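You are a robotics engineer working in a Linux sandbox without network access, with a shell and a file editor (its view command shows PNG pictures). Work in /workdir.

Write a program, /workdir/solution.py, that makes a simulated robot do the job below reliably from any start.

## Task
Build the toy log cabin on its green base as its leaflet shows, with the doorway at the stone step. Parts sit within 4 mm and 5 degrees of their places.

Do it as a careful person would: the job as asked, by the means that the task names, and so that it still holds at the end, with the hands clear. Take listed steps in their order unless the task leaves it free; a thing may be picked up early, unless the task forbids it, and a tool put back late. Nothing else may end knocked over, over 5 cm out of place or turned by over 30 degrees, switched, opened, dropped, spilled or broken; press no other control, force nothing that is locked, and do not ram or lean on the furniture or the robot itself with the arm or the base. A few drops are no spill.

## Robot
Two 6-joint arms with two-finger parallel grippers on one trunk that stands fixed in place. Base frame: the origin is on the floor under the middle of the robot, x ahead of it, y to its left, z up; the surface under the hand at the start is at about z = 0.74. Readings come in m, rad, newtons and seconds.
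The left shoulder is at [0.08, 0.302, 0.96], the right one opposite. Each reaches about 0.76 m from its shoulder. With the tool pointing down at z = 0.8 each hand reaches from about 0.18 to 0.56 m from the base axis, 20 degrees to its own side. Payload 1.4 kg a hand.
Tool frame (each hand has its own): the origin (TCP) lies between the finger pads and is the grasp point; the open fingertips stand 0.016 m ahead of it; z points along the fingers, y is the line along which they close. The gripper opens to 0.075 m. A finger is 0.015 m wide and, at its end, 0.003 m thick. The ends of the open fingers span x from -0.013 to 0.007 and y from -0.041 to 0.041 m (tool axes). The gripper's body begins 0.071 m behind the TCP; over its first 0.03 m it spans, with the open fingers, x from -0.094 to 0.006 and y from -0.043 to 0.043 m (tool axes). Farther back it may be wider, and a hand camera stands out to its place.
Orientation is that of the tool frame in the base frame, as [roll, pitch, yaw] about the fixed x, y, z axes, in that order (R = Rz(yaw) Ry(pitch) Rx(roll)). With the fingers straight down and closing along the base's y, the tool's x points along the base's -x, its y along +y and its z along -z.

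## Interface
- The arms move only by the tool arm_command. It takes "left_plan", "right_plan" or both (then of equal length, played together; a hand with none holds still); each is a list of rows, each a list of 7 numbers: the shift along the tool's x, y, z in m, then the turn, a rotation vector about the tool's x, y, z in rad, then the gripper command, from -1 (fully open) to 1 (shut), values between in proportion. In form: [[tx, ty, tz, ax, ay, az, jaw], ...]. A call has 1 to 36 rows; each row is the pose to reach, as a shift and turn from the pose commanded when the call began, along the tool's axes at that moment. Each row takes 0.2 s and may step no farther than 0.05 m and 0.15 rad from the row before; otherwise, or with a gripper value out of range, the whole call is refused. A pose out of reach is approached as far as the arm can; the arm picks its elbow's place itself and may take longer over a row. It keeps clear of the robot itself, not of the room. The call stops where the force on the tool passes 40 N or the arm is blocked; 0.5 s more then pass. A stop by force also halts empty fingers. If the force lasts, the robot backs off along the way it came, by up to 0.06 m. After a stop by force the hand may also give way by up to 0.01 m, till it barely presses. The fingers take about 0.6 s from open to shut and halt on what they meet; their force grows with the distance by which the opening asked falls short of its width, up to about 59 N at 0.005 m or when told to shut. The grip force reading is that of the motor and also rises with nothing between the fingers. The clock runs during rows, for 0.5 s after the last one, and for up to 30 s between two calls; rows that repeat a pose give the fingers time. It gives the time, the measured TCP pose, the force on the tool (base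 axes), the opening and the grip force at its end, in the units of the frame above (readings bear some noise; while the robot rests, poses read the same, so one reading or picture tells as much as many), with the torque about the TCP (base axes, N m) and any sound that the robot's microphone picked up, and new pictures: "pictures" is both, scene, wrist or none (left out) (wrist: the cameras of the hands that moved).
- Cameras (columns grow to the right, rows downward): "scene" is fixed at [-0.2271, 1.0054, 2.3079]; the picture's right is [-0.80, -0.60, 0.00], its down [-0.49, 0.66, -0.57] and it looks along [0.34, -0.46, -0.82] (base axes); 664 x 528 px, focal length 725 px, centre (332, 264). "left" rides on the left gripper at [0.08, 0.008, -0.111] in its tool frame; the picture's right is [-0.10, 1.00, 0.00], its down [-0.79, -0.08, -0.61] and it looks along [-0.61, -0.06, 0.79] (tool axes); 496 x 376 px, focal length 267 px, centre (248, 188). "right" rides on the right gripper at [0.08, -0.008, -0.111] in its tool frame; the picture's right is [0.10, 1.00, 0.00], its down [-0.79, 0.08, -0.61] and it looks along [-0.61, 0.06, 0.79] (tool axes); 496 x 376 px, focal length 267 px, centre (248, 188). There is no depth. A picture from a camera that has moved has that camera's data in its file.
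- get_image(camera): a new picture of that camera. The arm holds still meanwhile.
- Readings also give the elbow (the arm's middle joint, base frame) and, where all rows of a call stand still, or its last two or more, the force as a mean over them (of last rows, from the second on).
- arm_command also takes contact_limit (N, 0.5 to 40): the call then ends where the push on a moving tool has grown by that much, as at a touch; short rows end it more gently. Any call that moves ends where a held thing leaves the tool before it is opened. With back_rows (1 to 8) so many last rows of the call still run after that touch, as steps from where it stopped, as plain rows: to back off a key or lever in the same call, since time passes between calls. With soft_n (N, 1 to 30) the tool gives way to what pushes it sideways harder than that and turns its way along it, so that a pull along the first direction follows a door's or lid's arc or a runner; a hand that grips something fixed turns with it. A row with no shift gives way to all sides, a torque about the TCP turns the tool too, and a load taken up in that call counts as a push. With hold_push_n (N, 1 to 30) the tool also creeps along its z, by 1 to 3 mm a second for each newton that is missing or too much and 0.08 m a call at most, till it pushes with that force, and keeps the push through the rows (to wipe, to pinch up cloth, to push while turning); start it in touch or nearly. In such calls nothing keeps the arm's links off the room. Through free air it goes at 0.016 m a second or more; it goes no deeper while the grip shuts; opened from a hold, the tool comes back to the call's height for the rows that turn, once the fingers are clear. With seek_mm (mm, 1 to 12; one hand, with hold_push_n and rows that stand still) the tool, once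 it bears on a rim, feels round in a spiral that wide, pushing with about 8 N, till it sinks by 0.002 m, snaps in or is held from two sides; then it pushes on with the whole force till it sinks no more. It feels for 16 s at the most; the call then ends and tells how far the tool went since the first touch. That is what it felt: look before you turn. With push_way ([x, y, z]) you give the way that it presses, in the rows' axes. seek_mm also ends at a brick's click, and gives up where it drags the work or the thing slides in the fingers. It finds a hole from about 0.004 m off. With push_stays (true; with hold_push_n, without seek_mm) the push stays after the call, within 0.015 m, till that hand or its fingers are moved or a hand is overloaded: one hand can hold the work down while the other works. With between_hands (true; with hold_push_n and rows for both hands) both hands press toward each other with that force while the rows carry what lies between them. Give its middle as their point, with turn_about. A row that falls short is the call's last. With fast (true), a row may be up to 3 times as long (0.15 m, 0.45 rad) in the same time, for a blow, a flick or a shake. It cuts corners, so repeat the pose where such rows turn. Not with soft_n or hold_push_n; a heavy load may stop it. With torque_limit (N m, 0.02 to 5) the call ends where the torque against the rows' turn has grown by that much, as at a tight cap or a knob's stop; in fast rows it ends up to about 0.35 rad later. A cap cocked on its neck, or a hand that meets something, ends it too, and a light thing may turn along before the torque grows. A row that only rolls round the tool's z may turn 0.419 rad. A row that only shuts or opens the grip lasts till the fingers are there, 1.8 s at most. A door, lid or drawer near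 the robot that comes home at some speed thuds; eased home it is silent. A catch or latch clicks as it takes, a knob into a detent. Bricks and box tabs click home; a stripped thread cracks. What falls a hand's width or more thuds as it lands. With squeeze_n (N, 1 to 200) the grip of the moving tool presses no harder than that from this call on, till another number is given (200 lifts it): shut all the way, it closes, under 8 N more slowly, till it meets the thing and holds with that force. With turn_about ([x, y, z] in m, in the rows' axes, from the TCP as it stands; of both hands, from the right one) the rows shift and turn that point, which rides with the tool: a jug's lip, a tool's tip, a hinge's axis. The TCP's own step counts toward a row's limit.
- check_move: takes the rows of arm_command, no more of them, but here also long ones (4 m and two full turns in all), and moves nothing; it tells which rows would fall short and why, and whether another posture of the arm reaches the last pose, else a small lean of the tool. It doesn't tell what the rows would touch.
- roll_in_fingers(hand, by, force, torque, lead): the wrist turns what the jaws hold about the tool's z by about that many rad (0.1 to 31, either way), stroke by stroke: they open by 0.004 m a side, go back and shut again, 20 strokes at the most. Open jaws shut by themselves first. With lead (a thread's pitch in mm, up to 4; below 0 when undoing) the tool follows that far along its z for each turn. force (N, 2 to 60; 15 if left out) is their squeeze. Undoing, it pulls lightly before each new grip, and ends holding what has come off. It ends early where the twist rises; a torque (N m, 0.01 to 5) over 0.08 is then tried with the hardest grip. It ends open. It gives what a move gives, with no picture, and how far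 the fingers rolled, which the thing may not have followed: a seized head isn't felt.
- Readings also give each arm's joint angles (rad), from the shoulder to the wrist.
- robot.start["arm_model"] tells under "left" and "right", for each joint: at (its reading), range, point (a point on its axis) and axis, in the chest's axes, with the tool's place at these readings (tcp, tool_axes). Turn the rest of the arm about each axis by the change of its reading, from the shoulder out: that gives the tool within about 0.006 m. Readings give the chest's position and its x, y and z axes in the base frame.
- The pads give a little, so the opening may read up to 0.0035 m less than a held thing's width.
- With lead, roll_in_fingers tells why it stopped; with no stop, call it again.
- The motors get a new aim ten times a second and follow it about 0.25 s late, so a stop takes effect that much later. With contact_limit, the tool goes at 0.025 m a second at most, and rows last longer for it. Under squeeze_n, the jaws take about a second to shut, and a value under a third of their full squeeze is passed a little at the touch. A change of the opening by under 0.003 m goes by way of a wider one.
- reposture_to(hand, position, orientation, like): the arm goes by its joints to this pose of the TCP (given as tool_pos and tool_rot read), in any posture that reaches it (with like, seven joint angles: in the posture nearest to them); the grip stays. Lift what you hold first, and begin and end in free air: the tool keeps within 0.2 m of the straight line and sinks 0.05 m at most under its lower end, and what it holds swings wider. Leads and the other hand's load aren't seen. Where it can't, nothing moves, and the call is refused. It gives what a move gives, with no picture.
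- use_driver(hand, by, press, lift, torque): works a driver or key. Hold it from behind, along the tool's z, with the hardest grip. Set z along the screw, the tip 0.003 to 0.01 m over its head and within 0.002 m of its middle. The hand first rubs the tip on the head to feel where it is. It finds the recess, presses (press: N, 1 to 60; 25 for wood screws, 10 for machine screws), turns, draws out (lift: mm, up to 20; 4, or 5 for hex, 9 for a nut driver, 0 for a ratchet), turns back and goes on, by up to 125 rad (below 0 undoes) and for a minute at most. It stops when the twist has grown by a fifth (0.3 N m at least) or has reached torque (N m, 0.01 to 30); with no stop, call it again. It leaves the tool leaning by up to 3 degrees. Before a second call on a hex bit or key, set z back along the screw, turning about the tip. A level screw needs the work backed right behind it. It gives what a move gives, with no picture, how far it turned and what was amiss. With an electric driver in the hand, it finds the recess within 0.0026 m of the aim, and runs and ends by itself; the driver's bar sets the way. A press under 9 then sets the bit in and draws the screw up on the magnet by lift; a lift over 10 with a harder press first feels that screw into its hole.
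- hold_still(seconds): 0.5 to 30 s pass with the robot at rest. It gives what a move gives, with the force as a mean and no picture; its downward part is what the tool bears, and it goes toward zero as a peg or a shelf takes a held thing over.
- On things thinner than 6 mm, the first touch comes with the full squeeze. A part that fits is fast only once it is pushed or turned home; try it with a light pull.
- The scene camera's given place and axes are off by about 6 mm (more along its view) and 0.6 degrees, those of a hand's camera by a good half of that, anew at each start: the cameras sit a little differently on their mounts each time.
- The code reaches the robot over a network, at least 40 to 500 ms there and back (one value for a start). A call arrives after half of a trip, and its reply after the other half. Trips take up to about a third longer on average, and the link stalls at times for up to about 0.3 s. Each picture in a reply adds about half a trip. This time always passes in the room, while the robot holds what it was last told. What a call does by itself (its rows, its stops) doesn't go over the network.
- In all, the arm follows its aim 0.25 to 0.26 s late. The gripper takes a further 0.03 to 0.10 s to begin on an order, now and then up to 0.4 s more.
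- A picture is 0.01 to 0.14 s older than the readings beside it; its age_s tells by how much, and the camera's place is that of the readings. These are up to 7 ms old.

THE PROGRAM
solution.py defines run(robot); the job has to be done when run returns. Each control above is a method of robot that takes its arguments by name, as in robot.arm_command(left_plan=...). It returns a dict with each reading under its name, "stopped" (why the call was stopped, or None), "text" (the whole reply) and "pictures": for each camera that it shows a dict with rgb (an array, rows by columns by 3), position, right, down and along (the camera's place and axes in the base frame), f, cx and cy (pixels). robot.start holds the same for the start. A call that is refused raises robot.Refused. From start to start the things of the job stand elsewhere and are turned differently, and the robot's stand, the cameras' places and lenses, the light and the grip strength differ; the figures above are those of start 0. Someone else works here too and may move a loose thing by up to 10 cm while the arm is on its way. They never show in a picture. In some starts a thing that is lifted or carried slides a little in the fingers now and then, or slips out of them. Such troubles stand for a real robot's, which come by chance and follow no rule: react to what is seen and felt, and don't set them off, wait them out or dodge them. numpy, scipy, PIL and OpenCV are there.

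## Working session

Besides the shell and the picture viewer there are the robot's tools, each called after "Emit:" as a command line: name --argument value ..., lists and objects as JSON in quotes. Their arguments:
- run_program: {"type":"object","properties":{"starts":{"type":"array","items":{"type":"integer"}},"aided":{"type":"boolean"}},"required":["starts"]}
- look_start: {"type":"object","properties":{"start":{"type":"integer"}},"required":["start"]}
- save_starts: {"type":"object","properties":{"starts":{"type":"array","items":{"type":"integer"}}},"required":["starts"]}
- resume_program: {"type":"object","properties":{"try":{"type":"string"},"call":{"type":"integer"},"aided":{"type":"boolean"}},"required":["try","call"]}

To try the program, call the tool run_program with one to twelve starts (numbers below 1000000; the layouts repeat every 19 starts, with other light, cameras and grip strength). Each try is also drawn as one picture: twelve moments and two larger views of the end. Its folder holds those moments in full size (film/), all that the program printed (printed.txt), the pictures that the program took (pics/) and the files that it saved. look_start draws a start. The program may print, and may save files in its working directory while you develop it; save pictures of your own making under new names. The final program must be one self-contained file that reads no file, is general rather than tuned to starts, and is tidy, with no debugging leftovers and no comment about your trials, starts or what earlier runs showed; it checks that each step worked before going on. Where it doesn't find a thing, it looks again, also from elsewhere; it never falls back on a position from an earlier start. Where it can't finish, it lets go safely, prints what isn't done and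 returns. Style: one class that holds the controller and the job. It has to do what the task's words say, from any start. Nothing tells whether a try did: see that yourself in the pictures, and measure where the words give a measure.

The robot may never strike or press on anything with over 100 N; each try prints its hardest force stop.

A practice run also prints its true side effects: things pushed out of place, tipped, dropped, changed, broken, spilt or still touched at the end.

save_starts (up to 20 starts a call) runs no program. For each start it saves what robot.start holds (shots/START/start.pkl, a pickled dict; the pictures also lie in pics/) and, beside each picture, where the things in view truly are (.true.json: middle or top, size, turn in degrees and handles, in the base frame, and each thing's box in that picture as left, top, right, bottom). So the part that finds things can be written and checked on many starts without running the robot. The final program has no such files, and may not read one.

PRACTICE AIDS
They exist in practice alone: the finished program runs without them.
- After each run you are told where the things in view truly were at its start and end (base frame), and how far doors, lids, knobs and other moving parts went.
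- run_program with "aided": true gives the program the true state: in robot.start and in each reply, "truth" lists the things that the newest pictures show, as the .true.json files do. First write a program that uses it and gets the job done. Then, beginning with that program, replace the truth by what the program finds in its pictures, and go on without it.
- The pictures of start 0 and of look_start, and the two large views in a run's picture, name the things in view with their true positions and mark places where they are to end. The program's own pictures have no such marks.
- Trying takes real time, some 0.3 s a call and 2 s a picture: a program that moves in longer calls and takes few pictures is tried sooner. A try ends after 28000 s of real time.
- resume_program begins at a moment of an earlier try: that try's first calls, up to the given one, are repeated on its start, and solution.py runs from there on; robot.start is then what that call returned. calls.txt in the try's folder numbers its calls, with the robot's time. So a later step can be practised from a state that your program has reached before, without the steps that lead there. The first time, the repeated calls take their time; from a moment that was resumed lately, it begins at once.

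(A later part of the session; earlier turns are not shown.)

```bash
cd /workdir && cat src/f_look.py src/h_survey.py
```

```text
    def observe(self, arm, picture, focus=None):
        """Brings all that is known into line with a picture; the part in focus gets more care."""
        view = self.view_from(arm, picture)
        if self.base is None and not self.find_base(view, arm):
            return
        self.cov[arm.slot, arm.slot][-6:, -6:] += np.diag(DRIFT / 5) ** 2
        if arm.held:
            self.refresh(arm.held)
        areas = {part: (self.outline(view, arm, part) & ~view.hidden).sum() for part in self.things()}
        bodies = [arm.hand] + [part for part in areas if areas[part] > 40]
        trust = np.array([arm.held is None] + [True] * (len(bodies) - 1), float)
        prior = self.mean
        landmark = max((part for part in areas if part.parent is None), key=areas.get)
        if areas[landmark] > 300:
            self.take_hint(view, arm, landmark)
        fit = self.match(view, arm, bodies, trust, (10, 6, 3, 2), prior)
        absent = np.array([0] + [self.absence(view, arm, body) for body in bodies[1:]])
        self.note('fit', [(b.kind, round(q, 2), round(a, 2)) for b, q, a in zip(bodies, fit.support, absent)])  # DEV
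        least = np.array([(0.3 if body is focus else 0.5) * (body in self.loose()) for body in bodies])
        cabin = np.array([self.base in (body, body.parent) for body in bodies])
        astray = areas[self.base] > 4000 and fit.support[cabin].max() < 0.25
        gone = is_gone(absent, fit.support) | (fit.support < least) | (cabin & astray)
        if gone.any():
            self.mean, trust = prior, trust * ~gone
            fit = self.match(view, arm, bodies, trust, (10, 6, 3, 2), prior)
        self.cov = fit.cov
        for body, share, found, lack in zip(bodies, fit.support, fit.found, absent):
            there = not is_gone(lack, share)
            body.support, body.found = share * there, found * there
        if astray:
            self.refit(view, arm, bodies, trust, self.base)
        self.base.lost = astray and self.base.support < 0.25
        if focus in bodies and focus.support < focus.expected:
            self.refit(view, arm, bodies, trust, focus)
            focus.expected = np.clip(focus.support - 0.1, 0.25, 0.7)
        for part in self.loose():
            if part in bodies and is_gone(self.absence(view, arm, part), part.support):
                self.forget(part)
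        if arm.held is None:
            self.discover(view, arm)
        self.weed_out()

    def refresh(self, part):
        """Each picture shows a held part alike, so only a clear shift is kept from the last one."""
        shift = self.mean[part.slot]
        self.reset(part, part.parent, moved(part.anchor, shift - np.clip(shift, -part.play, part.play)), part.play)

    def forget(self, part):
        """Strikes a part off the list, and makes the table round its last place worth a look."""
        self.note('forget', part.kind)  # DEV
        self.parts.remove(part)
        self.lost.add(part.kind)
        self.rouse(0.1 + 2 * (norm(CELLS[:, :2] - self.place(part)[:2, 3], axis=1) < 0.15))

    def weed_out(self):
        """Of two loose parts that would take up the same room, forgets the shorter or the less sure one."""
        kept = []
        for part in sorted(self.loose(), key=lambda part: (part.solid.high[0], part.support), reverse=True):
            core = np.linspace(-0.7, 0.7, 5)[:, None] * part.solid.high * [1, 0, 0] + (part.solid.low[2] + 0.008) * UP
            if room_between(carry_balls(self.place(part), np.c_[core, np.zeros(5)])[None], kept).min() < -0.003:
                self.forget(part)
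            else:
                kept.append((part.solid, self.place(part)))

    def rouse(self, interest):
        self.interest, self.searched = self.interest + interest * IN_REACH, False
        for arm in self.arms:
            arm.views = None

    def loose(self, kind=''):
        return [part for part in self.parts if part.parent is None and part.kind.endswith(kind)]

    def missing(self):
        return Counter(seat.kind for seat in SEATS) - Counter(part.kind.removeprefix('fallen ') for part in self.parts)

    def maybe_fallen(self, kinds):
        """The fallen shapes worth looking for: those of parts that were once seen and are missing now."""
        return ['fallen ' + kind for kind in kinds if kind in self.lost & set(self.missing()) and 'fallen ' + kind in FALLS]

    def things(self):
        return [self.base, *self.parts] if self.base else []

    def absence(self, view, arm, body):
        """The share of a body's outline in which the ground shows."""
        labels = view.labels[grown(self.outline(view, arm, body), -1) & ~view.hidden]
        return ((labels == TABLE) | ((labels == GREEN) & (body is not self.base))).sum() / (len(labels) + 30)

    def shift_by_colour(self, view, arm, body, steps):
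        """The place in the camera's frame, near the known one, where a body covers its colour best."""
        others = [self.outline(view, arm, part) for part in self.parts if part is not body]
        worth = colour_worth(view, body.solid.colour, np.any([view.hidden, *others], 0))
        return climb(view, worth, body.solid.bulk, self.relate(arm.camera, [body])[0][0], steps)[1]

    def take_hint(self, view, arm, body):
        """Where the camera's place is too unsure for edges, starts from a body's patch of colour."""
        (place,), effect = self.relate(arm.camera, [body])
        doubt = effect @ self.cov @ effect.T
        if np.sqrt(np.trace(doubt[:3, :3])) * view.focal / norm(place[:3, 3]) < 6:
            return
        steps = np.diag(spread(8, 8, 6, 2, 2, 3))[range(6) if body is self.base else [0, 1]]
        found = self.shift_by_colour(view, arm, body, steps)
        sigma = spread(2, 2, 2, 1.5, 1.5, 1) if body is self.base else spread(2, 2, 9, 9, 9, 9)
        miss, cov = twist_to(place, found), self.cov
        if miss @ inv(doubt + np.diag(sigma ** 2)) @ miss < 36:
            self.assume(arm.camera, body, found, sigma)
        self.cov = cov

    def refit(self, view, arm, bodies, trust, part):
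        """Fits a part afresh from several starts, and keeps the best fit if it is clearly better.

        The farther a fit has a held part slide from where it was gripped, the more edges have to bear it out.
        """
        def slide():
            shift = (part.grip.tool @ self.local(part))[:3, 3] if part is arm.held else np.zeros(3)
            return norm(shift) + max(shift[2], 0)

        index = bodies.index(part)
        trust = np.where(np.arange(len(bodies)) == index, 1, trust)
        sigma, ways = spread(4, 2, 4, 4, 6, 3) if part.parent else spread(5, 5, 0.2, 1, 0.2, 5), [0, 1, 5]
        starts = [self.local(part)]
        if part is self.base:
            sigma = spread(16, 16, 0.1, 0.05, 0.05, 6)
        elif part is arm.held:
            sigma, ways = np.where(part.sliding, 4, 2) * part.play, np.flatnonzero(part.sliding)
            starts += [inv(part.grip.tool) @ pose(-drop * MM * UP) for drop in range(0, 21, 5)]
        along = np.eye(3)[ways[0]] * MM
        shifts = [-5 * along, 5 * along, 5 * MM * UP, -14 * along, 14 * along]
        starts += [starts[0] @ pose(shift) for shift in shifts[:5 if part.parent else 2]]
        found = self.place(arm.camera) @ self.shift_by_colour(view, arm, part, np.diag(sigma)[ways])
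        mean, cov, slid = self.mean, self.cov, slide()
        best = (max(part.support + 0.1, 0.35), mean, cov, part.anchor)
        for count, start in enumerate([inv(self.place(part.parent)) @ found, *starts]):
            if best[0] > 0.85 or (count > 2 and part.support > 0.6):
                break
            self.mean, self.cov = mean.copy(), cov.copy()
            self.reset(part, part.parent, start, sigma)
            fit = self.match(view, arm, bodies, trust, (6, 3, 2), self.mean)
            self.note('refit', part.kind, round(fit.support[index], 2), fit.found[index], part.found, twist_to(starts[0], self.local(part)) / UNIT)  # DEV
            needed = (0.95 + 40 * np.clip(slide() - slid, 0, 0.01)) * part.found
            if fit.support[index] > best[0] and fit.found[index] > needed and self.absence(view, arm, part) < 0.25:
                part.support, part.found, slid = fit.support[index], fit.found[index], slide()
                best = (part.support, self.mean, fit.cov, start)
        _, self.mean, self.cov, part.anchor = best

    def find_base(self, view, arm):
        if ((view.labels == GREEN) & ~view.hidden).sum() < 8000:
            return False
        camera = self.place(arm.camera)
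        misfit, place = recognise_base(view, camera, view.hidden)
        self.note('base', round(misfit, 2))  # DEV
        step = silhouette(view, shape(SHAPES['base'].pieces[1:2]), place)
        if misfit < 0.15 and (step & ~view.hidden & (view.labels > GREEN)).sum() > max(200, 0.6 * step.sum()):
            self.base = self.new_frame(None, level(camera @ place, TABLE_Z), spread(40, 40, 0.1, 0.05, 0.05, 10),
                                       kind='base', solid=SHAPES['base'], support=1, lost=False)
        return self.base is not None

    def discover(self, view, arm):
        """Adds the loose parts that are not known well, and maps the free table.

        A part has to show whole, but for an end at the table's very front, under the robot's trunk.
        """
        sure = [part for part in self.things() if part is self.base or part.parent or part.support > 0.8]
        known = grown(np.any([self.outline(view, arm, part) for part in sure], 0), 3)
        cut = view.hidden.copy()
        cut[[0, -1]] = cut[:, [0, -1]] = True
        camera, ground_shows = self.place(arm.camera), known | (view.labels == TABLE)
        odd = np.zeros_like(cut)
        for colours, kinds, size in (([WOOD, BROWN, RED], KINDS[:-1], 0.25),
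                                     ([GREY], KINDS[-1:], 0.09 * ('chimney' in self.missing()))):
            patches = grown(grown(np.isin(view.labels, colours) & ~known & ~view.hidden, -1), 1)
            blobs = cv2.connectedComponents(patches.astype(np.uint8))[1]
            for index in np.flatnonzero(np.bincount(blobs.ravel())[1:] > 120) + 1:
                blob = blobs == index
                ring = grown(blob, 5) & ~grown(blob, 2) & ~cut
                if not ring.any() or ground_shows[ring].mean() < 0.7:
                    continue
                corners = ground(view, camera, np.argwhere(blob)[::20, ::-1], TABLE_Z)
                if norm(corners - camera[:3, 3], axis=1).max() < 2.4 * (camera[2, 3] - TABLE_Z):
                    odd |= blob & (norm(np.ptp(corners, axis=0)) < size)
                    cuts = ground(view, camera, np.argwhere(grown(blob, 3) & cut)[:, ::-1], TABLE_Z + 0.01)
                    if (cuts[:, 0] < TABLE_FRONT + 0.025).all() and (norm(cuts - cuts[:1], axis=1) < 0.06).all():
                        for group in filter(None, (kinds, self.maybe_fallen(kinds))):
                            self.add_part(view, arm, *recognise(view, camera, blob, known | cut, group))
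        known = grown(np.any([self.outline(view, arm, part) for part in self.things()], 0), 4)
        self.map_table(view, camera, cut, known, grown(odd & ~known, -3))

    def add_part(self, view, arm, score, kind, place):
        """Takes a guess for a part if its edges bear it out better than those of a part known there."""
        if score < 0.7:
            return
        mean, cov = self.mean, self.cov
        part = self.new_frame(None, place, spread(8, 8, 0.2, 1, 0.2, 8), kind=kind, solid=SHAPES[kind],
                              seat=None, seated=False, handy=False, moves=0, failures=defaultdict(float))
        fit = self.match(view, arm, [arm.hand, part], np.arange(2), (5, 3, 2), self.mean)
        part.support, self.cov = fit.support[1], fit.cov
        middle = np.array([[(*place[:3, 3], 0)]])
        rivals = [other for other in self.loose() if room_between(middle, [(other.solid, self.place(other))]) < 0.003]
        self.note('new', kind, round(score, 2), round(part.support, 2), len(rivals))  # DEV
        if part.support < max([0.7] + [other.support + 0.05 for other in rivals]):
            self.mean, self.cov = mean, cov
        elif [other.kind for other in rivals] == [kind]:
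            same = rivals[0]
            turns = part.solid.symmetries
            turn = turns[np.trace(inv(self.place(same)) @ self.place(part) @ turns, axis1=1, axis2=2).argmax()]
            self.reset(same, part, turn, np.zeros(6))
            self.hand_over(same, None)
            same.support, self.mean, self.cov = part.support, self.mean[:-6], self.cov[:-6, :-6]
        else:
            self.parts = [other for other in self.parts if other not in rivals] + [part]

    def map_table(self, view, camera, cut, known, odd):
        """Notes where the table shows. Round odd patches, which no known part explains, interest grows."""
        points = carry(inv(camera), CELLS)
        x, y = np.clip(project(view, points), 0, view.size - 1).astype(int).T
        seen = ~cut[y, x] & (norm(points, axis=1) < 2.5 * (camera[2, 3] - TABLE_Z))
        self.table += np.where(view.labels[y, x] == TABLE, 1, -0.3 * ~known[y, x]) * seen
        round_odd = grown((seen & odd[y, x]).reshape(len(CELL_X), -1), 7).ravel()
        self.interest = np.where(round_odd, 3, self.interest * np.where(seen, 0.08, 1))

    # Finding the parts.

    def best_view(self, interest):
        """The arm and hand pose whose picture would show most of the cells of interest."""
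        cells = np.arange(len(CELLS)).reshape(len(CELL_X), -1)[::4, ::4].ravel()
        x, y, yaw, lean = np.array(list(product((0.25, 0.33, 0.41, 0.49), np.arange(-0.06, 0.5, 0.08),
                                                range(-90, 91, 30), (-10, 5, 20, 35)))).T
        views = []
        for arm in self.arms:
            hands = hand_pose(np.c_[x, y * arm.side, 0.955 + lean * MM], yaw * arm.side, lean)
            if arm.views is None:
                angles, reached = self.solve(arm, hands)
                arm.views = 1.0 * (reached & (self.room(arm, angles, OPEN, self.obstacles()) > 0.02))
            usable = np.flatnonzero(arm.views)
            hands = hands[usable]
            cameras = hands @ self.local(arm.camera)
            points = carry(inv(cameras), CELLS[cells])
            right, down = np.moveaxis(points[..., :2] / np.maximum(points[..., 2:], 0.01), -1, 0)
            worth = np.clip((0.85 - abs(right)) * 5, 0, 1) * np.clip((0.27 - abs(down + 0.39)) * 8, 0, 1)
            worth *= (cameras[:, :1, 3] > 0.32) | (CELLS[cells, 0] > 0.24)
            scores = worth * np.clip((0.55 - norm(points, axis=-1)) * 6, 0, 1) @ interest[cells]
            scores *= (0.8 if arm.parked else 1) * (1 - 0.3 * norm(hands[:, :3, 3] - self.place(arm.hand)[:3, 3], axis=1))
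            scores *= arm.views[usable]
            views.append((scores.max(), arm, hands[scores.argmax()], usable[scores.argmax()]))
        score, arm, hand, best = max(views, key=lambda view: view[0])
        arm.views[(np.hypot(x - x[best], y - y[best]) < 0.09) & (yaw == yaw[best])] *= 0.5
        return score, arm, hand

    def look_at(self, arm, point, yaw, lean, distance, focus=None):
        """Looks at a point from a given side, if there is room for that."""
        hand = hand_pose((0, 0, 0), yaw * arm.side, lean)
        hand[:3, 3] = point - carry(hand @ self.local(arm.camera), np.array([[0, -0.3, 0.95]]) * distance)[0]
        hand[2, 3] = max(hand[2, 3], point[2] + 0.1)
        angles = self.solve(arm, hand)[0]
        if self.room(arm, angles[None], OPEN, self.obstacles())[0] > 0.015:
            arm.opening = OPEN
            self.travel(arm, self.hand_at(arm, angles), focus=focus)

    def search(self, enough=np.inf):
        """Looks where there is most to see, till all parts are known and no view is worth enough."""
        for _ in range(30):
            if not self.missing() and enough == np.inf:
                break
            score, arm, hand = self.best_view(self.interest)
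            self.note('survey', round(score), len(self.parts))  # DEV
            if score < (1 if self.missing() else enough):
                break
            arm.opening = OPEN
            self.travel(arm, hand)
        self.searched = True

    def survey(self):
        """Looks round till the base, the leaflet and all parts are known."""
        for arm in self.arms:
            self.fit_fingers(arm, self.robot.start['pictures'][arm.name])
        spots = [(0.41, 0.02), (0.5, -0.05), (0.32, 0.05), (0.42, -0.12), (0.45, 0.15)]
        for arm, yaw, spot in product(self.arms, (-10, -70), spots):
            if self.base is None:
                self.look_at(arm, np.array([*spot, TABLE_Z]), yaw, 10, 0.35)
        if self.base is None:
            raise GiveUp('the base was not found')
        for arm in sorted(self.arms, key=lambda arm: arm.parked):
            for side in ((-80, 5, 0.28), (15, 15, 0.28)):
                self.look_at(arm, self.place(self.base)[:3, 3] + 0.02 * UP, *side)
        self.search(40)
        self.map_room()
        self.seats = sorted(SEATS, key=lambda seat: (seat.step, -(self.place(self.base) @ seat.place)[0, 3]))

    def map_room(self):
        """Takes the leaflet's place and the table's sides from the map."""
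        score, place = leaflet_place(self.table)
        if score > 0.4:
            self.fixtures[1] = (SHAPES['leaflet'], place)
        free = (self.table > 0).reshape(len(CELL_X), -1).sum(0) > 20
        self.sides = CELL_Y[free][[0, -1]]
        self.note('room', round(score, 2), place[:2, 3], round(np.arctan2(place[1, 0], place[0, 0]) / DEG), self.sides)  # DEV
```

```bash
cd /workdir && cat src/g_move.py; sed -n 1,249p src/a_geometry.py
```

```text
    # Moving. Paths are planned in true joint angles.

    def solve(self, arm, hands, bend=LEAST_BEND):
        """The true joint angles that bring the hand to these poses, and whether they do."""
        return inverse(arm.chain, inv(self.local(arm.parent)) @ hands @ inv(self.local(arm.hand)), bend)

    def hand_at(self, arm, angles):
        return self.local(arm.parent) @ forward(arm.chain, angles)[0] @ self.local(arm.hand)

    def reading_for(self, arm, angles, lag):
        return angles - self.errors(arm, angles - self.errors(arm, angles, lag)[0], lag)[0]

    def take_readings(self, arm, angles):
        turn, arm.angles = angles - arm.angles, angles
        arm.lag = np.clip(arm.lag + turn / PLAY, -1, 1)
        kept, drift = np.exp(-norm(turn) / 0.4), slice(arm.slot.stop - 6, arm.slot.stop)
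        self.mean[drift] *= kept
        self.cov[drift] *= kept
        self.cov[:, drift] *= kept
        self.cov[drift, drift] += np.diag(DRIFT ** 2) * (1 - kept ** 2)

    def send(self, arm, commands, opening=None, **options):
        """Plays joint commands as rows; a new opening comes with the last. Gives the last reply.

        Rows count from the pose last commanded. A call that is cut short leaves that pose unknown,
        so it is then set anew; a stop also takes the other hand's command back to where that hand is.
        """
        for first in range(0, len(commands), 36):
            tools = forward(arm.chain, np.array([arm.command, *commands[first:first + 36]]))[0]
            rows = np.c_[twist_to(tools[0], tools[1:]), np.full(len(tools) - 1, 1 - 2 * arm.opening / OPEN)]
            last = first + 36 >= len(commands)
            if last and opening is not None:
                arm.opening, rows[-1, 6] = opening, 1 - 2 * opening / OPEN
            reply = self.robot.arm_command(**{arm.name + '_plan': rows.tolist()}, **(options if last else {}))
            arm.command = commands[first:first + 36][-1]
            if reply['stopped'] or 'out of reach' in reply['text']:
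                self.note('STOP', reply['stopped'], [l for l in reply['text'].split('\n') if 'reach' in l])  # DEV
                return {**self.reanchor(arm, reply), 'stopped': reply['stopped'] or 'out of reach'}
        return reply

    def reanchor(self, arm, reply):
        for each in self.arms if reply['stopped'] else [arm]:
            each.command = joint_readings(each.chain, reply, each.name)
        with suppress(self.robot.Refused):
            reply = self.robot.reposture_to(hand=arm.name, position=reply[arm.name + '_tool_pos'],
                                            orientation=reply[arm.name + '_tool_rot'],
                                            like=reply[arm.name + '_joint angles'])
        return reply

    def read(self, reply):
        for arm in self.arms:
            arm.width = reply[arm.name + '_width']
            self.take_readings(arm, joint_readings(arm.chain, reply, arm.name))

    def drive(self, arm, path, step=STRIDE, look=True, focus=None, free=True):
        """Moves through joint angles, making up for friction and backlash, and then looks.

        Joints that are to stay get a command in the middle of their dead band, where they don't creep.
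        """
        commands, corners = [arm.command], []
        here, lag, way = self.true_angles(arm), arm.lag, np.zeros(6)
        for there in path:
            way = np.where(abs(there - here) > 1e-4, np.sign(there - here), way)
            lag = np.where(way, way, lag)
            lead = way * (dead_band(arm.chain, there) + np.where(way > 0, *arm.push)) - SAG
            if step < STRIDE:
                commands += joint_steps(arm.chain, commands[-1], self.reading_for(arm, here, lag) + lead, STRIDE)
            corners.append(self.reading_for(arm, there, lag))
            commands += joint_steps(arm.chain, commands[-1], corners[-1] + lead, step)
            here = there
        rest = max(2 - len(commands), min(1 + look * (1 + (here[2] < TRAVEL_BEND)), len(commands) // 4))
        reply = self.send(arm, commands[1:] + commands[-1:] * rest, **({'pictures': 'wrist'} if look else {}))
        for corner in corners[:-1] if not reply['stopped'] else ():
            self.take_readings(arm, corner)
        self.read(reply)
        self.note('drive', len(commands) - 1 + rest, way.astype(int), (arm.angles - corners[-1]) * abs(way) * 1000, reply['stopped'] or '')  # DEV
        if step == STRIDE or reply['stopped']:
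            arm.push = arm.push / 2
        elif free:
            self.learn(arm, way, arm.angles - corners[-1])
        if arm.held and (not holds(arm.held.grip, arm.width, MM) or 'left the tool' in (reply['stopped'] or '')):
            raise Slipped
        if look:
            pictures = reply.get('pictures') or self.robot.get_image(camera=arm.name)['pictures']
            self.observe(arm, pictures[arm.name], focus)
        return not reply['stopped']

    def learn(self, arm, way, miss):
        """Adapts to the joints' friction. A stretched elbow also shows how far out the command really lies."""
        arm.push = np.clip(arm.push - 0.5 * miss * way * np.array([way > 0, way < 0]), -0.005, 0.01)
        if arm.angles[2] < TRAVEL_BEND:
            arm.command = arm.command + FOLD * 0.4 * (np.clip(miss[2], -0.03, 0.03) - np.clip(miss[2], -0.004, 0.004))

    def relax(self, arm, **options):
        self.drive(arm, [self.true_angles(arm)], CREEP, **options)

    def set_fingers(self, arm, opening):
        slack = joint_steps(arm.chain, arm.command, arm.angles - SAG, STRIDE) or [arm.command]
        self.read(self.send(arm, slack + slack[-1:], opening, squeeze_n=SQUEEZE))

    def joint_twists(self, arm, frame):
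        """A frame's twist for each joint's turn, as columns."""
        return adjoint(inv(self.place(frame)) @ self.place(arm)) @ forward(arm.chain, self.true_angles(arm))[1]

    def nudge(self, arm, frame, goal, gauge, caution):
        """Brings a frame nearer to a goal, by those joints that do more good than their jitter harms."""
        in_tool = inv(self.place(arm)) @ self.place(frame)
        used = np.array(list(product((0, 1), repeat=6)))[:, None]
        there = np.tile(self.true_angles(arm), (len(used), 1))
        low, high = joint_limits(arm.chain)
        for _ in range(2):
            tools, twists, _ = forward(arm.chain, there)
            miss = gauge @ twist_to(self.local(arm.parent) @ tools @ in_tool, goal)[..., None]
            effects = gauge @ adjoint(inv(in_tool)) @ twists * used
            rows = np.swapaxes(effects, 1, 2)
            turns = np.linalg.solve(rows @ effects + 100 * np.eye(6), rows @ miss)
            turns = np.clip(there + turns[..., 0], low - 0.025, high + 0.025) - there
            there = there + turns
        left = miss - effects @ turns[..., None]
        best = ((left ** 2).sum((1, 2)) + caution * ((effects * jitter(there[0])) ** 2).sum((1, 2))).argmin()
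        return best > 0 and self.drive(arm, [there[best]], CREEP, look=False)

    def misfit(self, frame, goal, gauge):
        """How far a frame is from a goal. A gauge turns a twist into shares of what is allowed."""
        self.note('miss', twist_to(self.place(frame), goal) / UNIT, (gauge @ twist_to(self.place(frame), goal)))  # DEV
        return abs(gauge @ twist_to(self.place(frame), goal)).max()

    def settle(self, arm, frame, goal, gauge, tries):
        """Nudges a frame to a goal by the arm's readings alone. Says whether the arm has moved."""
        for done in range(tries):
            if self.misfit(frame, goal, gauge) < 1 + done / 15:
                return done > 0
            if not self.nudge(arm, frame, goal, gauge, 0.25 if done < tries - 2 else 1):
                return done > 0
        return True

    def steer(self, arm, frame, goal, gauge, focus):
        """Settles and looks till a frame is seen at its goal, which is asked for anew after each look.

        Gives the misfit that is left.
        """
        for done in range(3):
            if self.misfit(frame, goal(), gauge) < 1.2 + done / 8 or self.apart(frame, goal()):
                break
            if not self.settle(arm, frame, goal(), gauge, 7):
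                break
            self.relax(arm, focus=focus)
        return self.misfit(frame, goal(), gauge)

    def apart(self, frame, goal):
        """Whether a frame is too far from a goal to be nudged there."""
        return (abs(twist_to(self.place(frame), goal)) > spread(40, 40, 40, 20, 20, 20)).any()

    def hand_cloud(self, arm, opening):
        """The balls that stand for a hand and what it holds."""
        held = [carry_balls(self.local(arm.held), part_balls(arm.held.solid))] if arm.held else []
        return np.vstack([hand_balls(round(opening, 3)), *held])

    def obstacles(self, skip=None, seat=None):
        """What stands on the table now, or what will stand there when a seat's turn has come."""
        things = [part for part in self.things() if part is not skip and part.parent in (None, self.base)]
        built = []
        if seat:
            turn = self.seats.index(seat)
            wanted = [later.kind for later in self.seats[turn + 1:]] + ['base']
            things = [part for part in things if part.kind in wanted and part.parent is None]
            built = [(SHAPES[done.kind], self.place(self.base) @ done.place) for done in self.seats[:turn]]
        return [(part.solid, self.place(part)) for part in things] + built

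    def room(self, arm, angles, opening, obstacles, loaded=True):
        """How much room an arm has at each of these postures; the fingers may come closest."""
        hands, wrist = self.hand_at(arm, angles), forward(arm.chain, angles)[2][..., 3:5, :]
        wrist = np.concatenate([carry(self.local(arm.parent), wrist), np.full((len(angles), 2, 1), 0.05)], -1)
        cloud = self.hand_cloud(arm, opening) if loaded else hand_balls(opening)
        balls = np.concatenate([carry_balls(hands, cloud), wrist], 1)
        gaps = np.minimum(room_between(balls, obstacles), room_between(balls, self.fixtures) - 0.004)
        y, z, radius = np.moveaxis(balls[..., 1:], -1, 0)
        gaps = np.minimum(gaps, np.minimum(y - self.sides[0], self.sides[1] - y) - radius)
        gaps = np.minimum(gaps, np.minimum(y * arm.side + 0.27, z - TABLE_Z + np.where(radius, 0.008, 0.02)) - radius)
        return (gaps - 0.006 * (radius > 0)).min(1)

    def has_room(self, arm, hand, skip=None):
        """Whether a hand pose is in reach and clear of all but one part."""
        angles = self.solve(arm, hand[None])[0]
        return (norm(twist_to(self.hand_at(arm, angles[0]), hand)[:3]) < 0.004
                and self.room(arm, angles, max(arm.opening, arm.width), self.obstacles(skip))[0] > -0.002)

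    def route(self, arm, hand):
        """The lowest path to a hand pose that keeps well over all that stands on the table."""
        opening, obstacles = max(arm.opening, arm.width), self.obstacles()
        goal = self.solve(arm, hand)[0]
        ends = self.hand_at(arm, np.array([self.true_angles(arm), goal]))
        x, y, z, radius = np.moveaxis(carry_balls(ends, self.hand_cloud(arm, opening)), -1, 0)
        near = norm(ends[0, :2, 3] - ends[1, :2, 3]) < 0.03 and norm(twist_to(*ends)[3:]) < 0.3
        floor = ends[:, 2, 3].max() if near else TABLE_Z + 0.064 + (ends[:, 2, 3] - z.min(1)).max()
        _, side, top = SHAPES['robot'].high
        under = (z - radius < top) & (abs(y) - radius < side)
        ends[:, 0, 3] += np.maximum(0, (SHAPES['robot'].high[0] + 0.015 + radius - x) * under).max(1)
        bend, lows = LEAST_BEND if near else TRAVEL_BEND, self.solve(arm, ends)[0]
        wanted = np.full(7, 0.008 if near else 0.024 if arm.held else 0.016)
        wanted[[0, -1]] = np.minimum(wanted[0], self.room(arm, lows, opening, obstacles) - 0.002)
        routes = []
        for pull, height in product((0, 0.06, 0.14), floor + np.arange(0, 0.17, 0.02)):
            tops = ends.copy()
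            tops[:, 2, 3] = np.maximum(ends[:, 2, 3], height)
            highs = self.solve(arm, tops)[0]
            vias = self.hand_at(arm, np.linspace(*self.solve(arm, tops, bend)[0], 4))
            vias[:, 2, 3] = np.linspace(*tops[:, 2, 3], 4)
            vias[:, 0, 3] -= np.clip(vias[:, 0, 3] - 0.42, 0, pull)
            path = np.vstack([lows[0], highs[0], self.solve(arm, vias, bend)[0], highs[1], lows[1]])
            rooms = self.room(arm, np.linspace(path[:-1], path[1:], 7).reshape(-1, 6), opening, obstacles)
            routes.append((np.maximum(wanted - rooms.reshape(7, -1), 0).sum(), path))
            if routes[-1][0] == 0:
                break
        path = np.vstack([min(routes, key=lambda route: route[0])[1], goal])
        self.note('travel', len(routes), round(min(route[0] for route in routes) * 1000))  # DEV
        for i in reversed(range(len(path) - 1)):
            path[i] = np.where(abs(path[i] - path[i + 1]) < 0.01, path[i + 1], path[i])
        return path

    def travel(self, arm, hand, **options):
        """Takes a hand to a pose, with the other one out of the way. After a stop it tries once more, slowly."""
        for other in self.arms:
            if other is not arm and not other.parked:
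                self.park(other)
        arm.parked = False
        return any(self.drive(arm, self.route(arm, hand), step, **options) for step in (STRIDE, STRIDE / 2))

    def park(self, arm):
        for height in (0.96, 1.02):
            hand = hand_pose((0.26, arm.side * 0.36, height), 10 * arm.side)
            arm.parked = arm.parked or self.drive(arm, self.route(arm, hand), look=False)
        if not arm.parked:
            raise GiveUp(f'the {arm.name} arm is stuck')
"""Builds the toy log cabin.

The hand cameras are matched against models of the parts, edge by edge. One Kalman filter
holds the places of the parts together with the errors of the arms and the camera mounts.
Each part is gripped so that both its pick and its place are in reach, steered over its seat
by sight, lowered, and checked after the fingers have let go.
"""
from collections import Counter, defaultdict
from contextlib import suppress
from functools import lru_cache
from itertools import accumulate, product

import cv2
import numpy as np
from numpy.linalg import inv, norm

MM = 1e-3
DEG = np.pi / 180
TABLE_Z, TABLE_FRONT = 0.74, 0.13
UP = np.array([0.0, 0.0, 1.0])
CROSS = np.cross(np.eye(3), np.eye(3)[:, None]).reshape(3, 9)


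class Record:
    """Named values."""

    def __init__(self, **values):
        vars(self).update(values)


# Rigid motions. A pose is a 4 x 4 matrix, a twist is a shift followed by a rotation vector.

def skew(v):
    return (v @ CROSS).reshape(*v.shape, 3)


def unit(v):
    return v / np.maximum(norm(v, axis=-1, keepdims=True), 1e-12)


def pose(shift=(0, 0, 0), turn=(0, 0, 0)):
    shift, turn = np.broadcast_arrays(np.asarray(shift, float), np.asarray(turn, float))
    angle, k = norm(turn, axis=-1)[..., None, None] / np.pi, skew(turn)
    result = np.tile(np.eye(4), (*shift.shape[:-1], 1, 1))
    result[..., :3, :3] += np.sinc(angle) * k + np.sinc(angle / 2) ** 2 / 2 * (k @ k)
    result[..., :3, 3] = shift
    return result


def turned(axis, degrees):
    return pose(turn=np.multiply.outer(np.asarray(degrees) * DEG, np.eye(3)['xyz'.index(axis)]))


def moved(start, twist):
    twist = np.asarray(twist, float)
    return start @ pose(twist[..., :3], twist[..., 3:])


def twist_to(start, end):
    """The twist, in the axes of start, that leads from start to end."""
    d = inv(start) @ end
    sine = (d[..., [2, 0, 1], [1, 2, 0]] - d[..., [1, 2, 0], [2, 0, 1]]) / 2
    cosine = (d[..., 0, 0] + d[..., 1, 1] + d[..., 2, 2] - 1) / 2
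    angle = np.arctan2(norm(sine, axis=-1), cosine)
    return np.concatenate([d[..., :3, 3], unit(sine + 1e-15) * angle[..., None]], -1)


def adjoint(frame):
    turn = frame[:3, :3]
    return np.block([[turn, skew(frame[:3, 3]) @ turn], [np.zeros((3, 3)), turn]])


def carry(frame, points):
    """Points (n x 3) given in a frame, or in each of many, in the axes of its parent."""
    return points @ np.swapaxes(frame[..., :3, :3], -1, -2) + frame[..., None, :3, 3]


def spread(x, y, z, roll, pitch, yaw):
    """A size for each way of moving, given in mm and degrees."""
    return np.array([x * MM, y * MM, z * MM, roll * DEG, pitch * DEG, yaw * DEG])


# Shapes: unions of convex pieces, drawn up in mm.

TABLE, GREEN, WOOD, BROWN, RED, GREY, STONE, FINGER, HIDDEN = range(9)


def piece(low, high, colour):
    """The convex solid between two polygons with matching corners."""
    low, high = np.array(low) * MM, np.array(high) * MM
    middle, count = (low + high).mean(0) / 2, len(low)
    sides = unit(np.cross(np.roll(low, -1, 0) - low, high - low))
    sides *= np.sign(((low - middle) * sides).sum(1))[:, None]
    cap = unit(np.cross(low[1] - low[0], low[2] - low[0]))
    cap = np.tile(cap * np.sign((high[0] - low[0]) @ cap), (count, 1))
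    normals = np.vstack([sides, -cap[0], cap[0]])
    edges = np.stack([np.vstack([low, low, high]),
                      np.vstack([high, np.roll(low, -1, 0), np.roll(high, -1, 0)]),
                      np.vstack([sides, sides, sides]),
                      np.vstack([np.roll(sides, 1, 0), -cap, cap])], 1)
    return Record(corners=np.vstack([low, high]), normals=normals, edges=edges, colour=colour,
                  offsets=(normals * np.vstack([low, low[0], high[0]])).sum(1))


def prism(outline, axis, span, colour, at=(0, 0, 0)):
    outline = np.array(outline, float)
    return piece(*[np.insert(outline, axis, end, 1) + at for end in span], colour)


def block(x, y, z, colour):
    return prism([(x[0], y[0]), (x[1], y[0]), (x[1], y[1]), (x[0], y[1])], 2, z, colour)


def both(size):
    return (-size, size)


def box_round(pieces):
    corners = np.vstack([p.corners for p in pieces]) / MM
    return block(*zip(corners.min(0), corners.max(0)), HIDDEN)


def shape(pieces, hulls=None, turns=2):
    """The hulls stand for the shape in tests for room, and the first of them is its bulk."""
    hulls = hulls or [box_round(pieces)]
    corners = np.unique(np.vstack([p.corners for p in pieces]).round(6), axis=0)
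    bulk = corners[depth_in(hulls[0], corners) > -0.1 * MM]
    low, high = corners.min(0), corners.max(0)
    return Record(pieces=pieces, hulls=hulls, corners=corners, bulk=bulk, low=low, high=high,
                  edges=np.vstack([p.edges for p in pieces]), colour=pieces[0].colour,
                  symmetries=turned('z', np.arange(turns) * 360 / turns))


def depth_in(part, points):
    """How deep each point lies inside a convex piece; below zero outside."""
    return (part.offsets - points @ part.normals.T).min(-1)


def log_pieces(half, notches, axis=0, at=(0, 0, 0), bottom=-99):
    """A round log with flats, and with notches from above and below."""
    cuts = [-half, *[notch + side for notch in notches for side in both(11.25)], half]
    pieces = []
    for i, span in enumerate(zip(cuts, cuts[1:])):
        top, corners = (4.75, 5) if i % 2 else (9.5, 9)
        angles = np.linspace(*np.arcsin(np.array([max(-top, bottom), top]) / 10.45), corners)
        side = 10.45 * np.c_[np.cos(angles), np.sin(angles)]
        pieces.append(prism(np.vstack([side, side[::-1] * [-1, 1]]), axis, span, WOOD, at))
    return pieces


def base_shape():
    plate = block(both(110), (-105, 85), (0, 20), GREEN)
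    step = block(both(21.5), (-73.6, -54.4), (20, 26), STONE)
    path = block(both(12), (-104, -73.6), (20, 21), HIDDEN)
    sills = [log_pieces(67, both(40), 1, (x, 0, 22.2), -2.2) for x in both(55)]
    return shape([plate, step, path, *sills[0], *sills[1]], [plate, step, *map(box_round, sills)])


def gable_shape():
    slope = [(6.8, 4), (66.2, 4), (66.2, 15), (6.8, 49.4)]
    lip = [(66.2, 4), (76, 4), (76, 18.5), (70, 21.7), (66.2, 15)]
    foot = [(51.3, 0), (76, 0), (76, 4), (51.3, 4)]
    pieces = [block(both(6.8), both(8.9), (4, 39.1), BROWN), block(both(28.7), both(8.9), (0, 4), BROWN)]
    pieces += [prism(np.array(outline) * [side, 1], 1, both(8.9), BROWN)
               for side in both(1) for outline in (slope, lip, foot)]
    half = np.array([(76, 0), (76, 19), (70, 22), (7, 50)])
    return shape(pieces, [prism(np.vstack([half, half[::-1] * [-1, 1]]), 1, both(8.9), HIDDEN)])


def ridge_shape():
    beam = [block(both(82), both(6), (3.8, 21.7), BROWN)]
    beam += [block(x, both(6), (0, 3.8), BROWN) for x in ((-82, -65.5), both(44.5), (65.5, 82))]
    peg = block(both(3.3), both(3.3), (21.7, 33.5), BROWN)
    return shape([*beam, peg], [box_round(beam), peg])


def roof_shape():
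    ribs = [block((x - 2.7, x + 2.7), both(33.25), (4.8, 12.1), RED) for x in range(-76, 77, 38)]
    cleats = [block((x - 3.5, x + 3.5), both(27.6), (-6.4, 0), RED) for x in both(39.7)]
    return shape([block(both(82), both(33.25), (0, 4.8), RED), *ribs, *cleats])


def chimney_shape():
    pieces, cap = [block(both(10.9), both(10.9), (0, 25.9), GREY)], (25.9, 30.5)
    for rim in ((4.15, 13), (-13, -4.15)):
        pieces += [block(rim, both(13), cap, GREY), block(both(4.15), rim, cap, GREY)]
    return shape(pieces, turns=4)


def stand_shape(outline, half):
    solid = [prism(outline, 1, both(half), HIDDEN)]
    return shape(solid, solid)


def shape_at(frame, solid):
    def piece_at(part):
        corners, normals = carry(frame, part.corners), part.normals @ frame[:3, :3].T
        edges = np.hstack([carry(frame, part.edges[:, :2]), part.edges[:, 2:] @ frame[:3, :3].T])
        return Record(corners=corners, normals=normals, edges=edges, colour=part.colour,
                      offsets=(normals @ corners.T).max(1))

    return shape([*map(piece_at, solid.pieces)], [*map(piece_at, solid.hulls)], turns=1)


SHAPES = {'long log': shape(log_pieces(82, both(55))), 'medium log': shape(log_pieces(67, both(40))),
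          'short log': shape(log_pieces(27, [0])), 'gable': gable_shape(), 'ridge beam': ridge_shape(),
          'roof panel': roof_shape(), 'chimney': chimney_shape(), 'base': base_shape(),
          'leaflet': stand_shape([(0, 0), (300, 0), (150, 285)], 215),
          'unseen': stand_shape([(0, 0), (600, 0), (160, 300)], 400),
          'robot': shape([block((-200, 170), both(440), (795, 855), HIDDEN)])}

# A part that has fallen on its side is a shape of its own, with its top toward +y.
FALLS = {'fallen ' + kind: pose((0, -middle * MM, 0)) @ turned('x', -roll)
         for kind, middle, roll in (('gable', 25, 90), ('ridge beam', 11, 90), ('chimney', 15, 85.4))}
SHAPES.update({kind: shape_at(frame, SHAPES[kind.removeprefix('fallen ')]) for kind, frame in FALLS.items()})

# Sections of a finger: z, front x, back x, and inner and outer y beyond half the opening.
FINGER_SECTIONS = np.array([[16, 5.2, -5.1, 0, 2.6], [11.9, 5.5, -10.4, 0, 3.2],
                            [-10.6, 5.2, -29.2, 0.6, 7.5], [-30, 5.6, -43.3, 1.4, 15.2],
                            [-54, 4.9, -57, 2, 26]])


def finger_rings(width, side):
    return np.array([[(x, side * (y + width / MM / 2), z)
                      for x, y in ((front, inner), (back, inner), (back, outer), (front, outer))]
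                     for z, front, back, inner, outer in FINGER_SECTIONS])


@lru_cache(64)
def hand_shape(width):
    rings = [finger_rings(width, side) for side in both(1)]
    return shape([piece(a, b, FINGER) for ring in rings for a, b in zip(ring, ring[1:])]
                 + [block((-94, 7), both(75), (-100, -54), HIDDEN)])


@lru_cache(64)
def hand_balls(width):
    """Centres and radii of balls that stand for the hand in tests for room, the fingers first."""
    balls = []
    for side in both(1):
        rings = finger_rings(width, side) + [0, 0, 3]
        for ring in np.vstack([rings, (rings[1:-1] + rings[2:]) / 2]):
            count = int((ring[0, 0] - ring[1, 0]) / 8) + 2
            balls += [(*p, 0) for a, b in (ring[:2], ring[2:]) for p in np.linspace(a, b, count)]
    reach = max(43, width / MM / 2 + 20)
    balls += [(x, y, z, 11) for x in np.linspace(-86, -2, 6) for y in np.linspace(-reach, reach, 6)
              for z in (-72, -88)]
    balls += [(84, 0, -115, 19), (50, 0, -115, 10), (20, 0, -115, 10), (-44, 0, -130, 38)]
    return np.array(balls) * MM
```

```bash
cd /workdir && ls runs; du -sh runs; ls runs/022_start57/st 2>/dev/null | grep seat; cat ed.py sm.py seg.sh; cat src/b_vision.py | sed -n 150,296p
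```

```text
002_start6
003_start10
004_start10
005_start9
006_start9
007_start13
008_start5
009_start5
010_start5
011_start5
012_start3
012_start5
013_start1
013_start3
013_start6
013_start8
014_start1
015_start0
015_start11
015_start12
015_start20
015_start22
015_start25
015_start27
015_start4
016_start27
017_start14
017_start15
017_start16
017_start17
017_start18
017_start2
017_start28
017_start29
017_start30
017_start32
017_start46
017_start7
018_start38
018_start39
018_start40
018_start41
018_start42
018_start43
018_start44
018_start48
018_start49
018_start50
018_start52
018_start54
019_start57
019_start58
019_start59
019_start60
019_start61
019_start62
019_start63
019_start64
019_start65
019_start68
019_start69
019_start71
022_start1027
022_start57
022_start60
022_start61
022_start63
022_start64
023_start1027
023_start60
023_start63
024_start57
024_start61
024_start64
2.6G	runs
seat00_c17.pkl
seat01_c29.pkl
seat02_c45.pkl
seat03_c58.pkl
seat04_c74.pkl
seat05_c90.pkl
seat06_c104.pkl
seat07_c118.pkl
seat08_c140.pkl
seat09_c163.pkl
seat10_c182.pkl
seat10_c184.pkl
seat11_c201.pkl
seat12_c219.pkl
seat13_c236.pkl
seat14_c258.pkl
seat15_c293.pkl
seat16_c325.pkl
seat17_c348.pkl
def sub(f,a,b,n=1):
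    s=open('/workdir/src/'+f).read(); assert s.count(a)==n,(f,a,s.count(a)); open('/workdir/src/'+f,'w').write(s.replace(a,b))
def between(f,a,z,b):
    s=open('/workdir/src/'+f).read(); assert s.count(a)==1,(f,a,s.count(a)); i=s.index(a); j=s.index(z,i) if z else len(s)
    open('/workdir/src/'+f,'w').write(s[:i]+b+s[j:])
import sys,re,glob
# one line per move: what was planned, how many calls it took, lowerings, centrings, trouble
for run in sys.argv[1:]:
    for d in sorted(glob.glob('/workdir/runs/%s*'%run)):
        L=open(d+'/log.txt').read().split('\n')[:-1]; print('==',d.split('/')[-1],L[-1].split()[:2])
        idx=[i for i,l in enumerate(L) if ' plan ' in l]+[len(L)-1]; out=[]
        for i,j in zip(idx,idx[1:]):
            seg=L[i:j]; c=int(L[j].split()[0][1:])-int(L[i].split()[0][1:]); cnt=lambda t:sum(' '+t in l for l in seg)
            m=re.match(r'c(\d+) p(\d+) plan (\w+) .*?(left|right) (\S+) .*\) (.*)',L[i])
            flags=''.join(' '+t+('x%d'%cnt(t) if cnt(t)>1 else '') for t in ('STOP','SLIPPED','forget','survey') if cnt(t))
            out.append('c%s %s%s %s>%s %dc%s%s%s'%(m[1],m[3][:3],m[4][0].upper(),m[5],m[6].replace('seat ','') if 'seat' in m[6] else 'spot',c,' L%d'%cnt('lower') if cnt('gripped') else ' NOPICK',' C%d'%(cnt('centre')-1) if cnt('centre')>1 else '',flags))
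        print(' | '.join(out))
# seg RUN_startS cFROM cTO [pattern]
seg() { awk -v a=$2 -v b=$3 '{c=substr($1,2)+0; if (c>=a && c<=b) print}' /workdir/runs/$1/log.txt | grep -E " (${4:-plan|fit|refit|new|forget|survey|lower|aim|centre|seated|STOP|SLIPPED|gripped})" | cut -c1-${W:-190}; }
    shown = (ahead * abs((normal[:2] * unit(seen)).sum(-1)) < 0.4 * MM).all(0) & (owner[:2] == body).any(0)
    step = ~same(0, 1) | (owner[0] != owner[1]) | (abs(depth[0] - depth[1]) > 3 * MM)
    alone = np.where(colour[0] != colour[1], (colour[:2] == colour[2:]).all(0), same(0, 2) & same(1, 3))
    on_finger = (colour == FINGER).any(0)
    finger_rim = (body == 0) & (colour[0] != colour[1])
    keep = shown & step & alone & (colour != HIDDEN).all(0) & (~on_finger | finger_rim)
    keep &= ~view.blocked[tuple(pixels.astype(int).T[::-1])]
    for side, step in enumerate(both(7)):
        x, y = np.clip(pixels + step * normals, 0, view.size - 1).astype(int).T
        backdrop = finger_rim & (colour[side] == TABLE) & (view.labels[y, x] != GREY)
        colour[side, backdrop] = view.labels[y, x][backdrop]
    contrast = TONES[colour[1, keep]] - TONES[colour[0, keep]]
    gap = (contrast @ TONE_METRIC * contrast).sum(1)
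    return Record(body=body[keep], points=points[keep], normals=normals[keep], coloured=gap > 9,
                  outward=(1.0 * (owner[0] == body) - (owner[1] == body))[keep],
                  filter=contrast @ TONE_METRIC / np.maximum(gap, 1)[:, None])


def find_edges(view, edges, pixels, reach):
    """How far along its normal each edge lies from the given pixel, and how clear it is (0 to 1)."""
    steps = np.arange(-reach - 3, reach + 3.1, 0.5)
    lines = pixels[:, None] + steps[:, None] * edges.normals[:, None]
    along = edges.normals[:, None, ::-1] * [1, -1]
    profile = sum(sample(view.rgb, lines + side * along) for side in (-1, 0, 1)) / 3
    tones = tone(profile)
    change = tones[:, 4:] - tones[:, :-4]
    rise = np.where(edges.coloured[:, None], (change * edges.filter[:, None]).sum(-1),
                    1.5 * abs(change[..., 2]))
    rise, left, right, offsets = rise[:, 4:-4], rise[:, 3:-5], rise[:, 5:-3], steps[6:-6]
    rise = np.where((rise >= right) & (rise > left), rise, 0)
    best = (np.minimum(rise, 0.6) * np.exp(-(offsets / reach) ** 2)).argmax(1)
    row = np.arange(len(best))

    # The edge lies where the colour is an even mix of the colours on its two sides.
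    window = profile[row[:, None], best[:, None] + 6 + np.arange(-4, 5)]
    mix = (window[:, :1] + window[:, -1:]) / 2
    level = np.where(edges.coloured[:, None], ((tone(window) - tone(mix)) * edges.filter[:, None]).sum(-1),
                     ((window - mix) * (window[:, -1:] - mix)).sum(-1))
    crosses = (level[:, :-1] <= 0) & (level[:, 1:] > 0)
    k = np.where(crosses, abs(np.arange(8) - 3.5), 9).argmin(1)
    share = level[row, k] / np.minimum(level[row, k] - level[row, k + 1], -1e-9)
    clear = np.clip((rise[row, best] - 0.12) / 0.25, 0, 1) * crosses.any(1)
    return np.where(clear > 0, offsets[best] + (k - 4 + share) / 2, 0), clear


def edge_motion(view, edges, places):
    """The pixel of each edge point, and how a twist of its body moves it along its normal."""
    frames = places[edges.body]
    seen = carry(frames, edges.points[:, None])[:, 0]
    slope = np.c_[edges.normals, -(edges.normals * seen[:, :2]).sum(1) / seen[:, 2]] * view.focal / seen[:, 2:]
    slope = (slope[:, None] @ frames[:, :3, :3])[:, 0]
    return project(view, seen), np.c_[slope, np.cross(edges.points, slope)]


def overlap(view, worth, corners, places):
    """The sum of worth under the convex outline of these corners, for each of several places."""
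    sums = []
    for outline in np.clip(project(view, carry(places, corners)) - 0.5, -2000, 2000):
        low = np.clip(outline.min(0).astype(int), 0, view.size - 1)
        high = np.clip(outline.max(0).astype(int) + 2, low + 1, view.size)
        mask = np.zeros((high - low)[::-1], np.uint8)
        cv2.fillConvexPoly(mask, cv2.convexHull(((outline - low) * 8).astype(np.int32)), 1, shift=3)
        sums.append(np.vdot(worth[low[1]:high[1], low[0]:high[0]], mask))
    return np.array(sums)


def climb(view, worth, corners, place, steps):
    """Moves a shape by ever smaller twists for as long as its overlap grows."""
    steps = np.vstack([np.zeros(6), steps, -steps])
    for scale in (1, 0.5, 0.25, 0.12):
        for _ in range(15):
            places = moved(place, steps * scale)
            scores = overlap(view, worth, corners, places)
            place = places[scores.argmax()]
            if scores.argmax() == 0:
                break
    return scores.max(), place


def colour_worth(view, colour, unknown):
    """How much each pixel speaks for a thing of this colour lying there."""
    table = np.full(HIDDEN, -1, np.float32)
    if colour in (WOOD, BROWN):
        table[[WOOD, BROWN]] = 0.5
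    elif colour == GREEN:
        table[[WOOD, BROWN, RED, GREY]] = 0
    table[colour] = 1
    return table[view.labels] * ~unknown


def recognise(view, camera, blob, unknown, kinds):
    """The kind of loose part that covers a blob best: its share of the blob, its name and its pose."""
    outside = np.where(view.labels == GREY, -0.1, 1) * ~grown(blob, 1)
    worth = (np.where(blob, 1, -outside) * ~unknown).astype(np.float32)
    pixels = np.argwhere(blob)[:, ::-1] + 0.5
    guesses = []
    for kind in kinds:
        solid = SHAPES[kind]
        middle = solid.bulk.mean(0)
        centre = ground(view, camera, pixels, TABLE_Z - solid.low[2] + middle[2]).mean(0)
        places = inv(camera) @ pose(centre) @ turned('z', np.arange(0, 360 / len(solid.symmetries), 10)) @ pose(-middle)
        place = places[overlap(view, worth, solid.bulk, places).argmax()]
        score, place = climb(view, worth, solid.bulk, place, np.diag(spread(6, 6, 0, 0, 0, 5))[[0, 1, 5]])
        hue = (view.labels[blob] == solid.colour).mean()
        fits = carry(camera @ place, solid.bulk)[:, 0].min() > TABLE_FRONT
        guesses.append((fits * score / len(pixels) - 0.1 * (1 - hue), kind, camera @ place))
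    return max(guesses, key=lambda guess: guess[0])


def recognise_base(view, camera, unknown):
    """The base's place in the camera's frame; its sills and its step tell which way round it lies."""
    solid, worth = SHAPES['base'], colour_worth(view, GREEN, unknown)
    green = grown(grown((view.labels == GREEN) & ~unknown, -3), 3)
    centre = np.median(ground(view, camera, np.argwhere(green)[:, ::-1], TABLE_Z + 0.02), 0) - 0.02 * UP
    grid = np.argwhere(~unknown[::3, ::3]) * 3
    labels, guesses = view.labels[tuple(grid.T)], []
    for place in inv(camera) @ pose(centre) @ turned('z', np.arange(0, 360, 30)):
        place = climb(view, worth, solid.bulk, place, np.diag(spread(20, 20, 0, 0, 0, 8))[[0, 1, 5]])[1]
        place = climb(view, worth, solid.bulk, place, np.diag(spread(6, 6, 6, 2, 2, 2)))[1]
        colours = cast_rays(view, [solid], [place], grid[:, ::-1] + 0.5)[2]
        guesses.append((((colours == GREEN) != (labels == GREEN)).sum() / max((colours == GREEN).sum(), 1), place))
    return min(guesses, key=lambda guess: guess[0])


def support(edges, slopes, found, body):
    """The share of a body's edges that were found, for the way of moving where it is least."""
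    mine = edges.body == body
    rows = slopes[mine] * spread(1, 1, 1, 1, 1, 1) * np.where(edges.coloured[mine], 1, 0.4)[:, None]
    every, some = (rows.T @ (rows * share) + 10 * np.eye(6) for share in (1, found[mine, None]))
    return np.linalg.eigvals(inv(every) @ some).real.min() * min(mine.sum() / 20, 1)


def is_gone(absence, backing):
    """Whether so much ground shows in a body's outline, and so few of its edges, that it isn't there."""
    return (absence > 0.2 + 0.3 * backing) & (backing < 0.7)


def normal_equations(edges, slopes, miss, weight, count):
    """Least squares for the twists of all bodies. Blur may make each outline a little fat or thin."""
    information, pull = np.zeros((count, 6, count, 6)), np.zeros((count, 6))
    terms = np.c_[slopes, miss, edges.outward]
    for body in range(count):
        mine = edges.body == body
        sums = terms[mine].T @ (terms * weight[:, None])[mine]
        sums -= np.outer(sums[7], sums[7]) / (sums[7, 7] + 0.25 ** -2)
        information[body, :, body], pull[body] = sums[:6, :6], sums[:6, 6]
    return information.reshape(6 * count, -1), pull.ravel()
```

```bash
cd /workdir && for f in runs/0{12,13,14,15,16,17,18,19,22}*/log.txt; do if grep -q SLIPPED $f; then echo == $f; grep -B14 SLIPPED $f | grep -E "plan|gripped|drive|STOP|SLIPPED|travel" | cut -c1-170; fi; done
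```

```text
== runs/013_start8/log.txt
c54 p36 drive 2 [ 0  0  1 -1 -1  0] [-0.  -0.  -5.   3.5  1.7 -0. ] 
c55 p36 gripped 20.1 of 21.0
c56 p36 drive 6 [-1 -1 -1  1  1 -1] [ -3.8  -3.2  11.7 -17.   -4.1   0.9] 
c56 p37 travel 27 46
c57 p37 STOP stopped in row 22 (left hand): the held thing left the tool; the commanded pose is now the measured one []
c58 p37 drive 33 [-1  1  1 -1 -1  1] [ 384.3 -333.5 -393.6  842.4   67.  -384.4] True
c58 p37 SLIPPED
== runs/015_start4/log.txt
c76 p35 drive 6 [-1  1  1 -1  1  0] [ 0.9 -7.7  5.6 -2.6 -5.2 -0. ] 
c77 p35 gripped 19.6 of 21.0
c78 p35 drive 5 [ 1 -1 -1  1  0  1] [ 1.8  3.4  1.4 -3.  -0.   1.2] 
c78 p36 travel 1 0
c79 p36 STOP stopped in row 12 (right hand): the held thing left the tool; the commanded pose is now the measured one []
c80 p36 drive 12 [ 1  1  1 -1 -1  1] [ 3.9  8.9 -4.4 -3.3 -1.6 -1.2] stopped in row 12 (right hand): the held thing left the tool; the commanded pose is now the measured 
c80 p36 SLIPPED
c286 p128 drive 23 [-1  1  1 -1 -1 -1] [-13.8   2.2   7.7  -1.5   0.8  -4.9] 
c287 p129 drive 7 [ 1  1  0 -1  1  0] [-4.6  1.2  0.   4.2 -3.3  0. ] 
c288 p129 drive 2 [ 1  0 -1 -1  0  0] [-3.5 -0.  -7.3  4.2 -0.   0. ] 
c289 p129 gripped 17.3 of 17.8
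c290 p129 STOP stopped in row 5 (right hand): the held thing left the tool; the commanded pose is now the measured one []
c291 p129 drive 5 [ 0 -1 -1  1  0  0] [-0.   0.7  1.4 -0.  -0.   0. ] stopped in row 5 (right hand): the held thing left the tool; the commanded pose is now the measured 
c291 p129 SLIPPEDgrep: runs/014*/log.txt: No such file or directory
grep: runs/016*/log.txt: No such file or directory
grep: runs/017*/log.txt: No such file or directory
grep: runs/018*/log.txt: No such file or directory
grep: runs/019*/log.txt: No such file or directory
```

```bash
cd /workdir && ls runs/019_start62; head -5 runs/019_start62/calls.txt | cut -c1-250; grep -c "left the" runs/01[789]*/calls.txt | grep -v ":0"; grep -c "reposture" runs/01[789]*/calls.txt | grep -v ":0"; grep -h -B3 -A1 "reposture" runs/019_start62/calls.txt | cut -c1-200 | head -30
```

```text
sthead: cannot open 'runs/019_start62/calls.txt' for reading: No such file or directory
grep: runs/01[789]*/calls.txt: No such file or directory
grep: runs/01[789]*/calls.txt: No such file or directory
grep: runs/019_start62/calls.txt: No such file or directory
```

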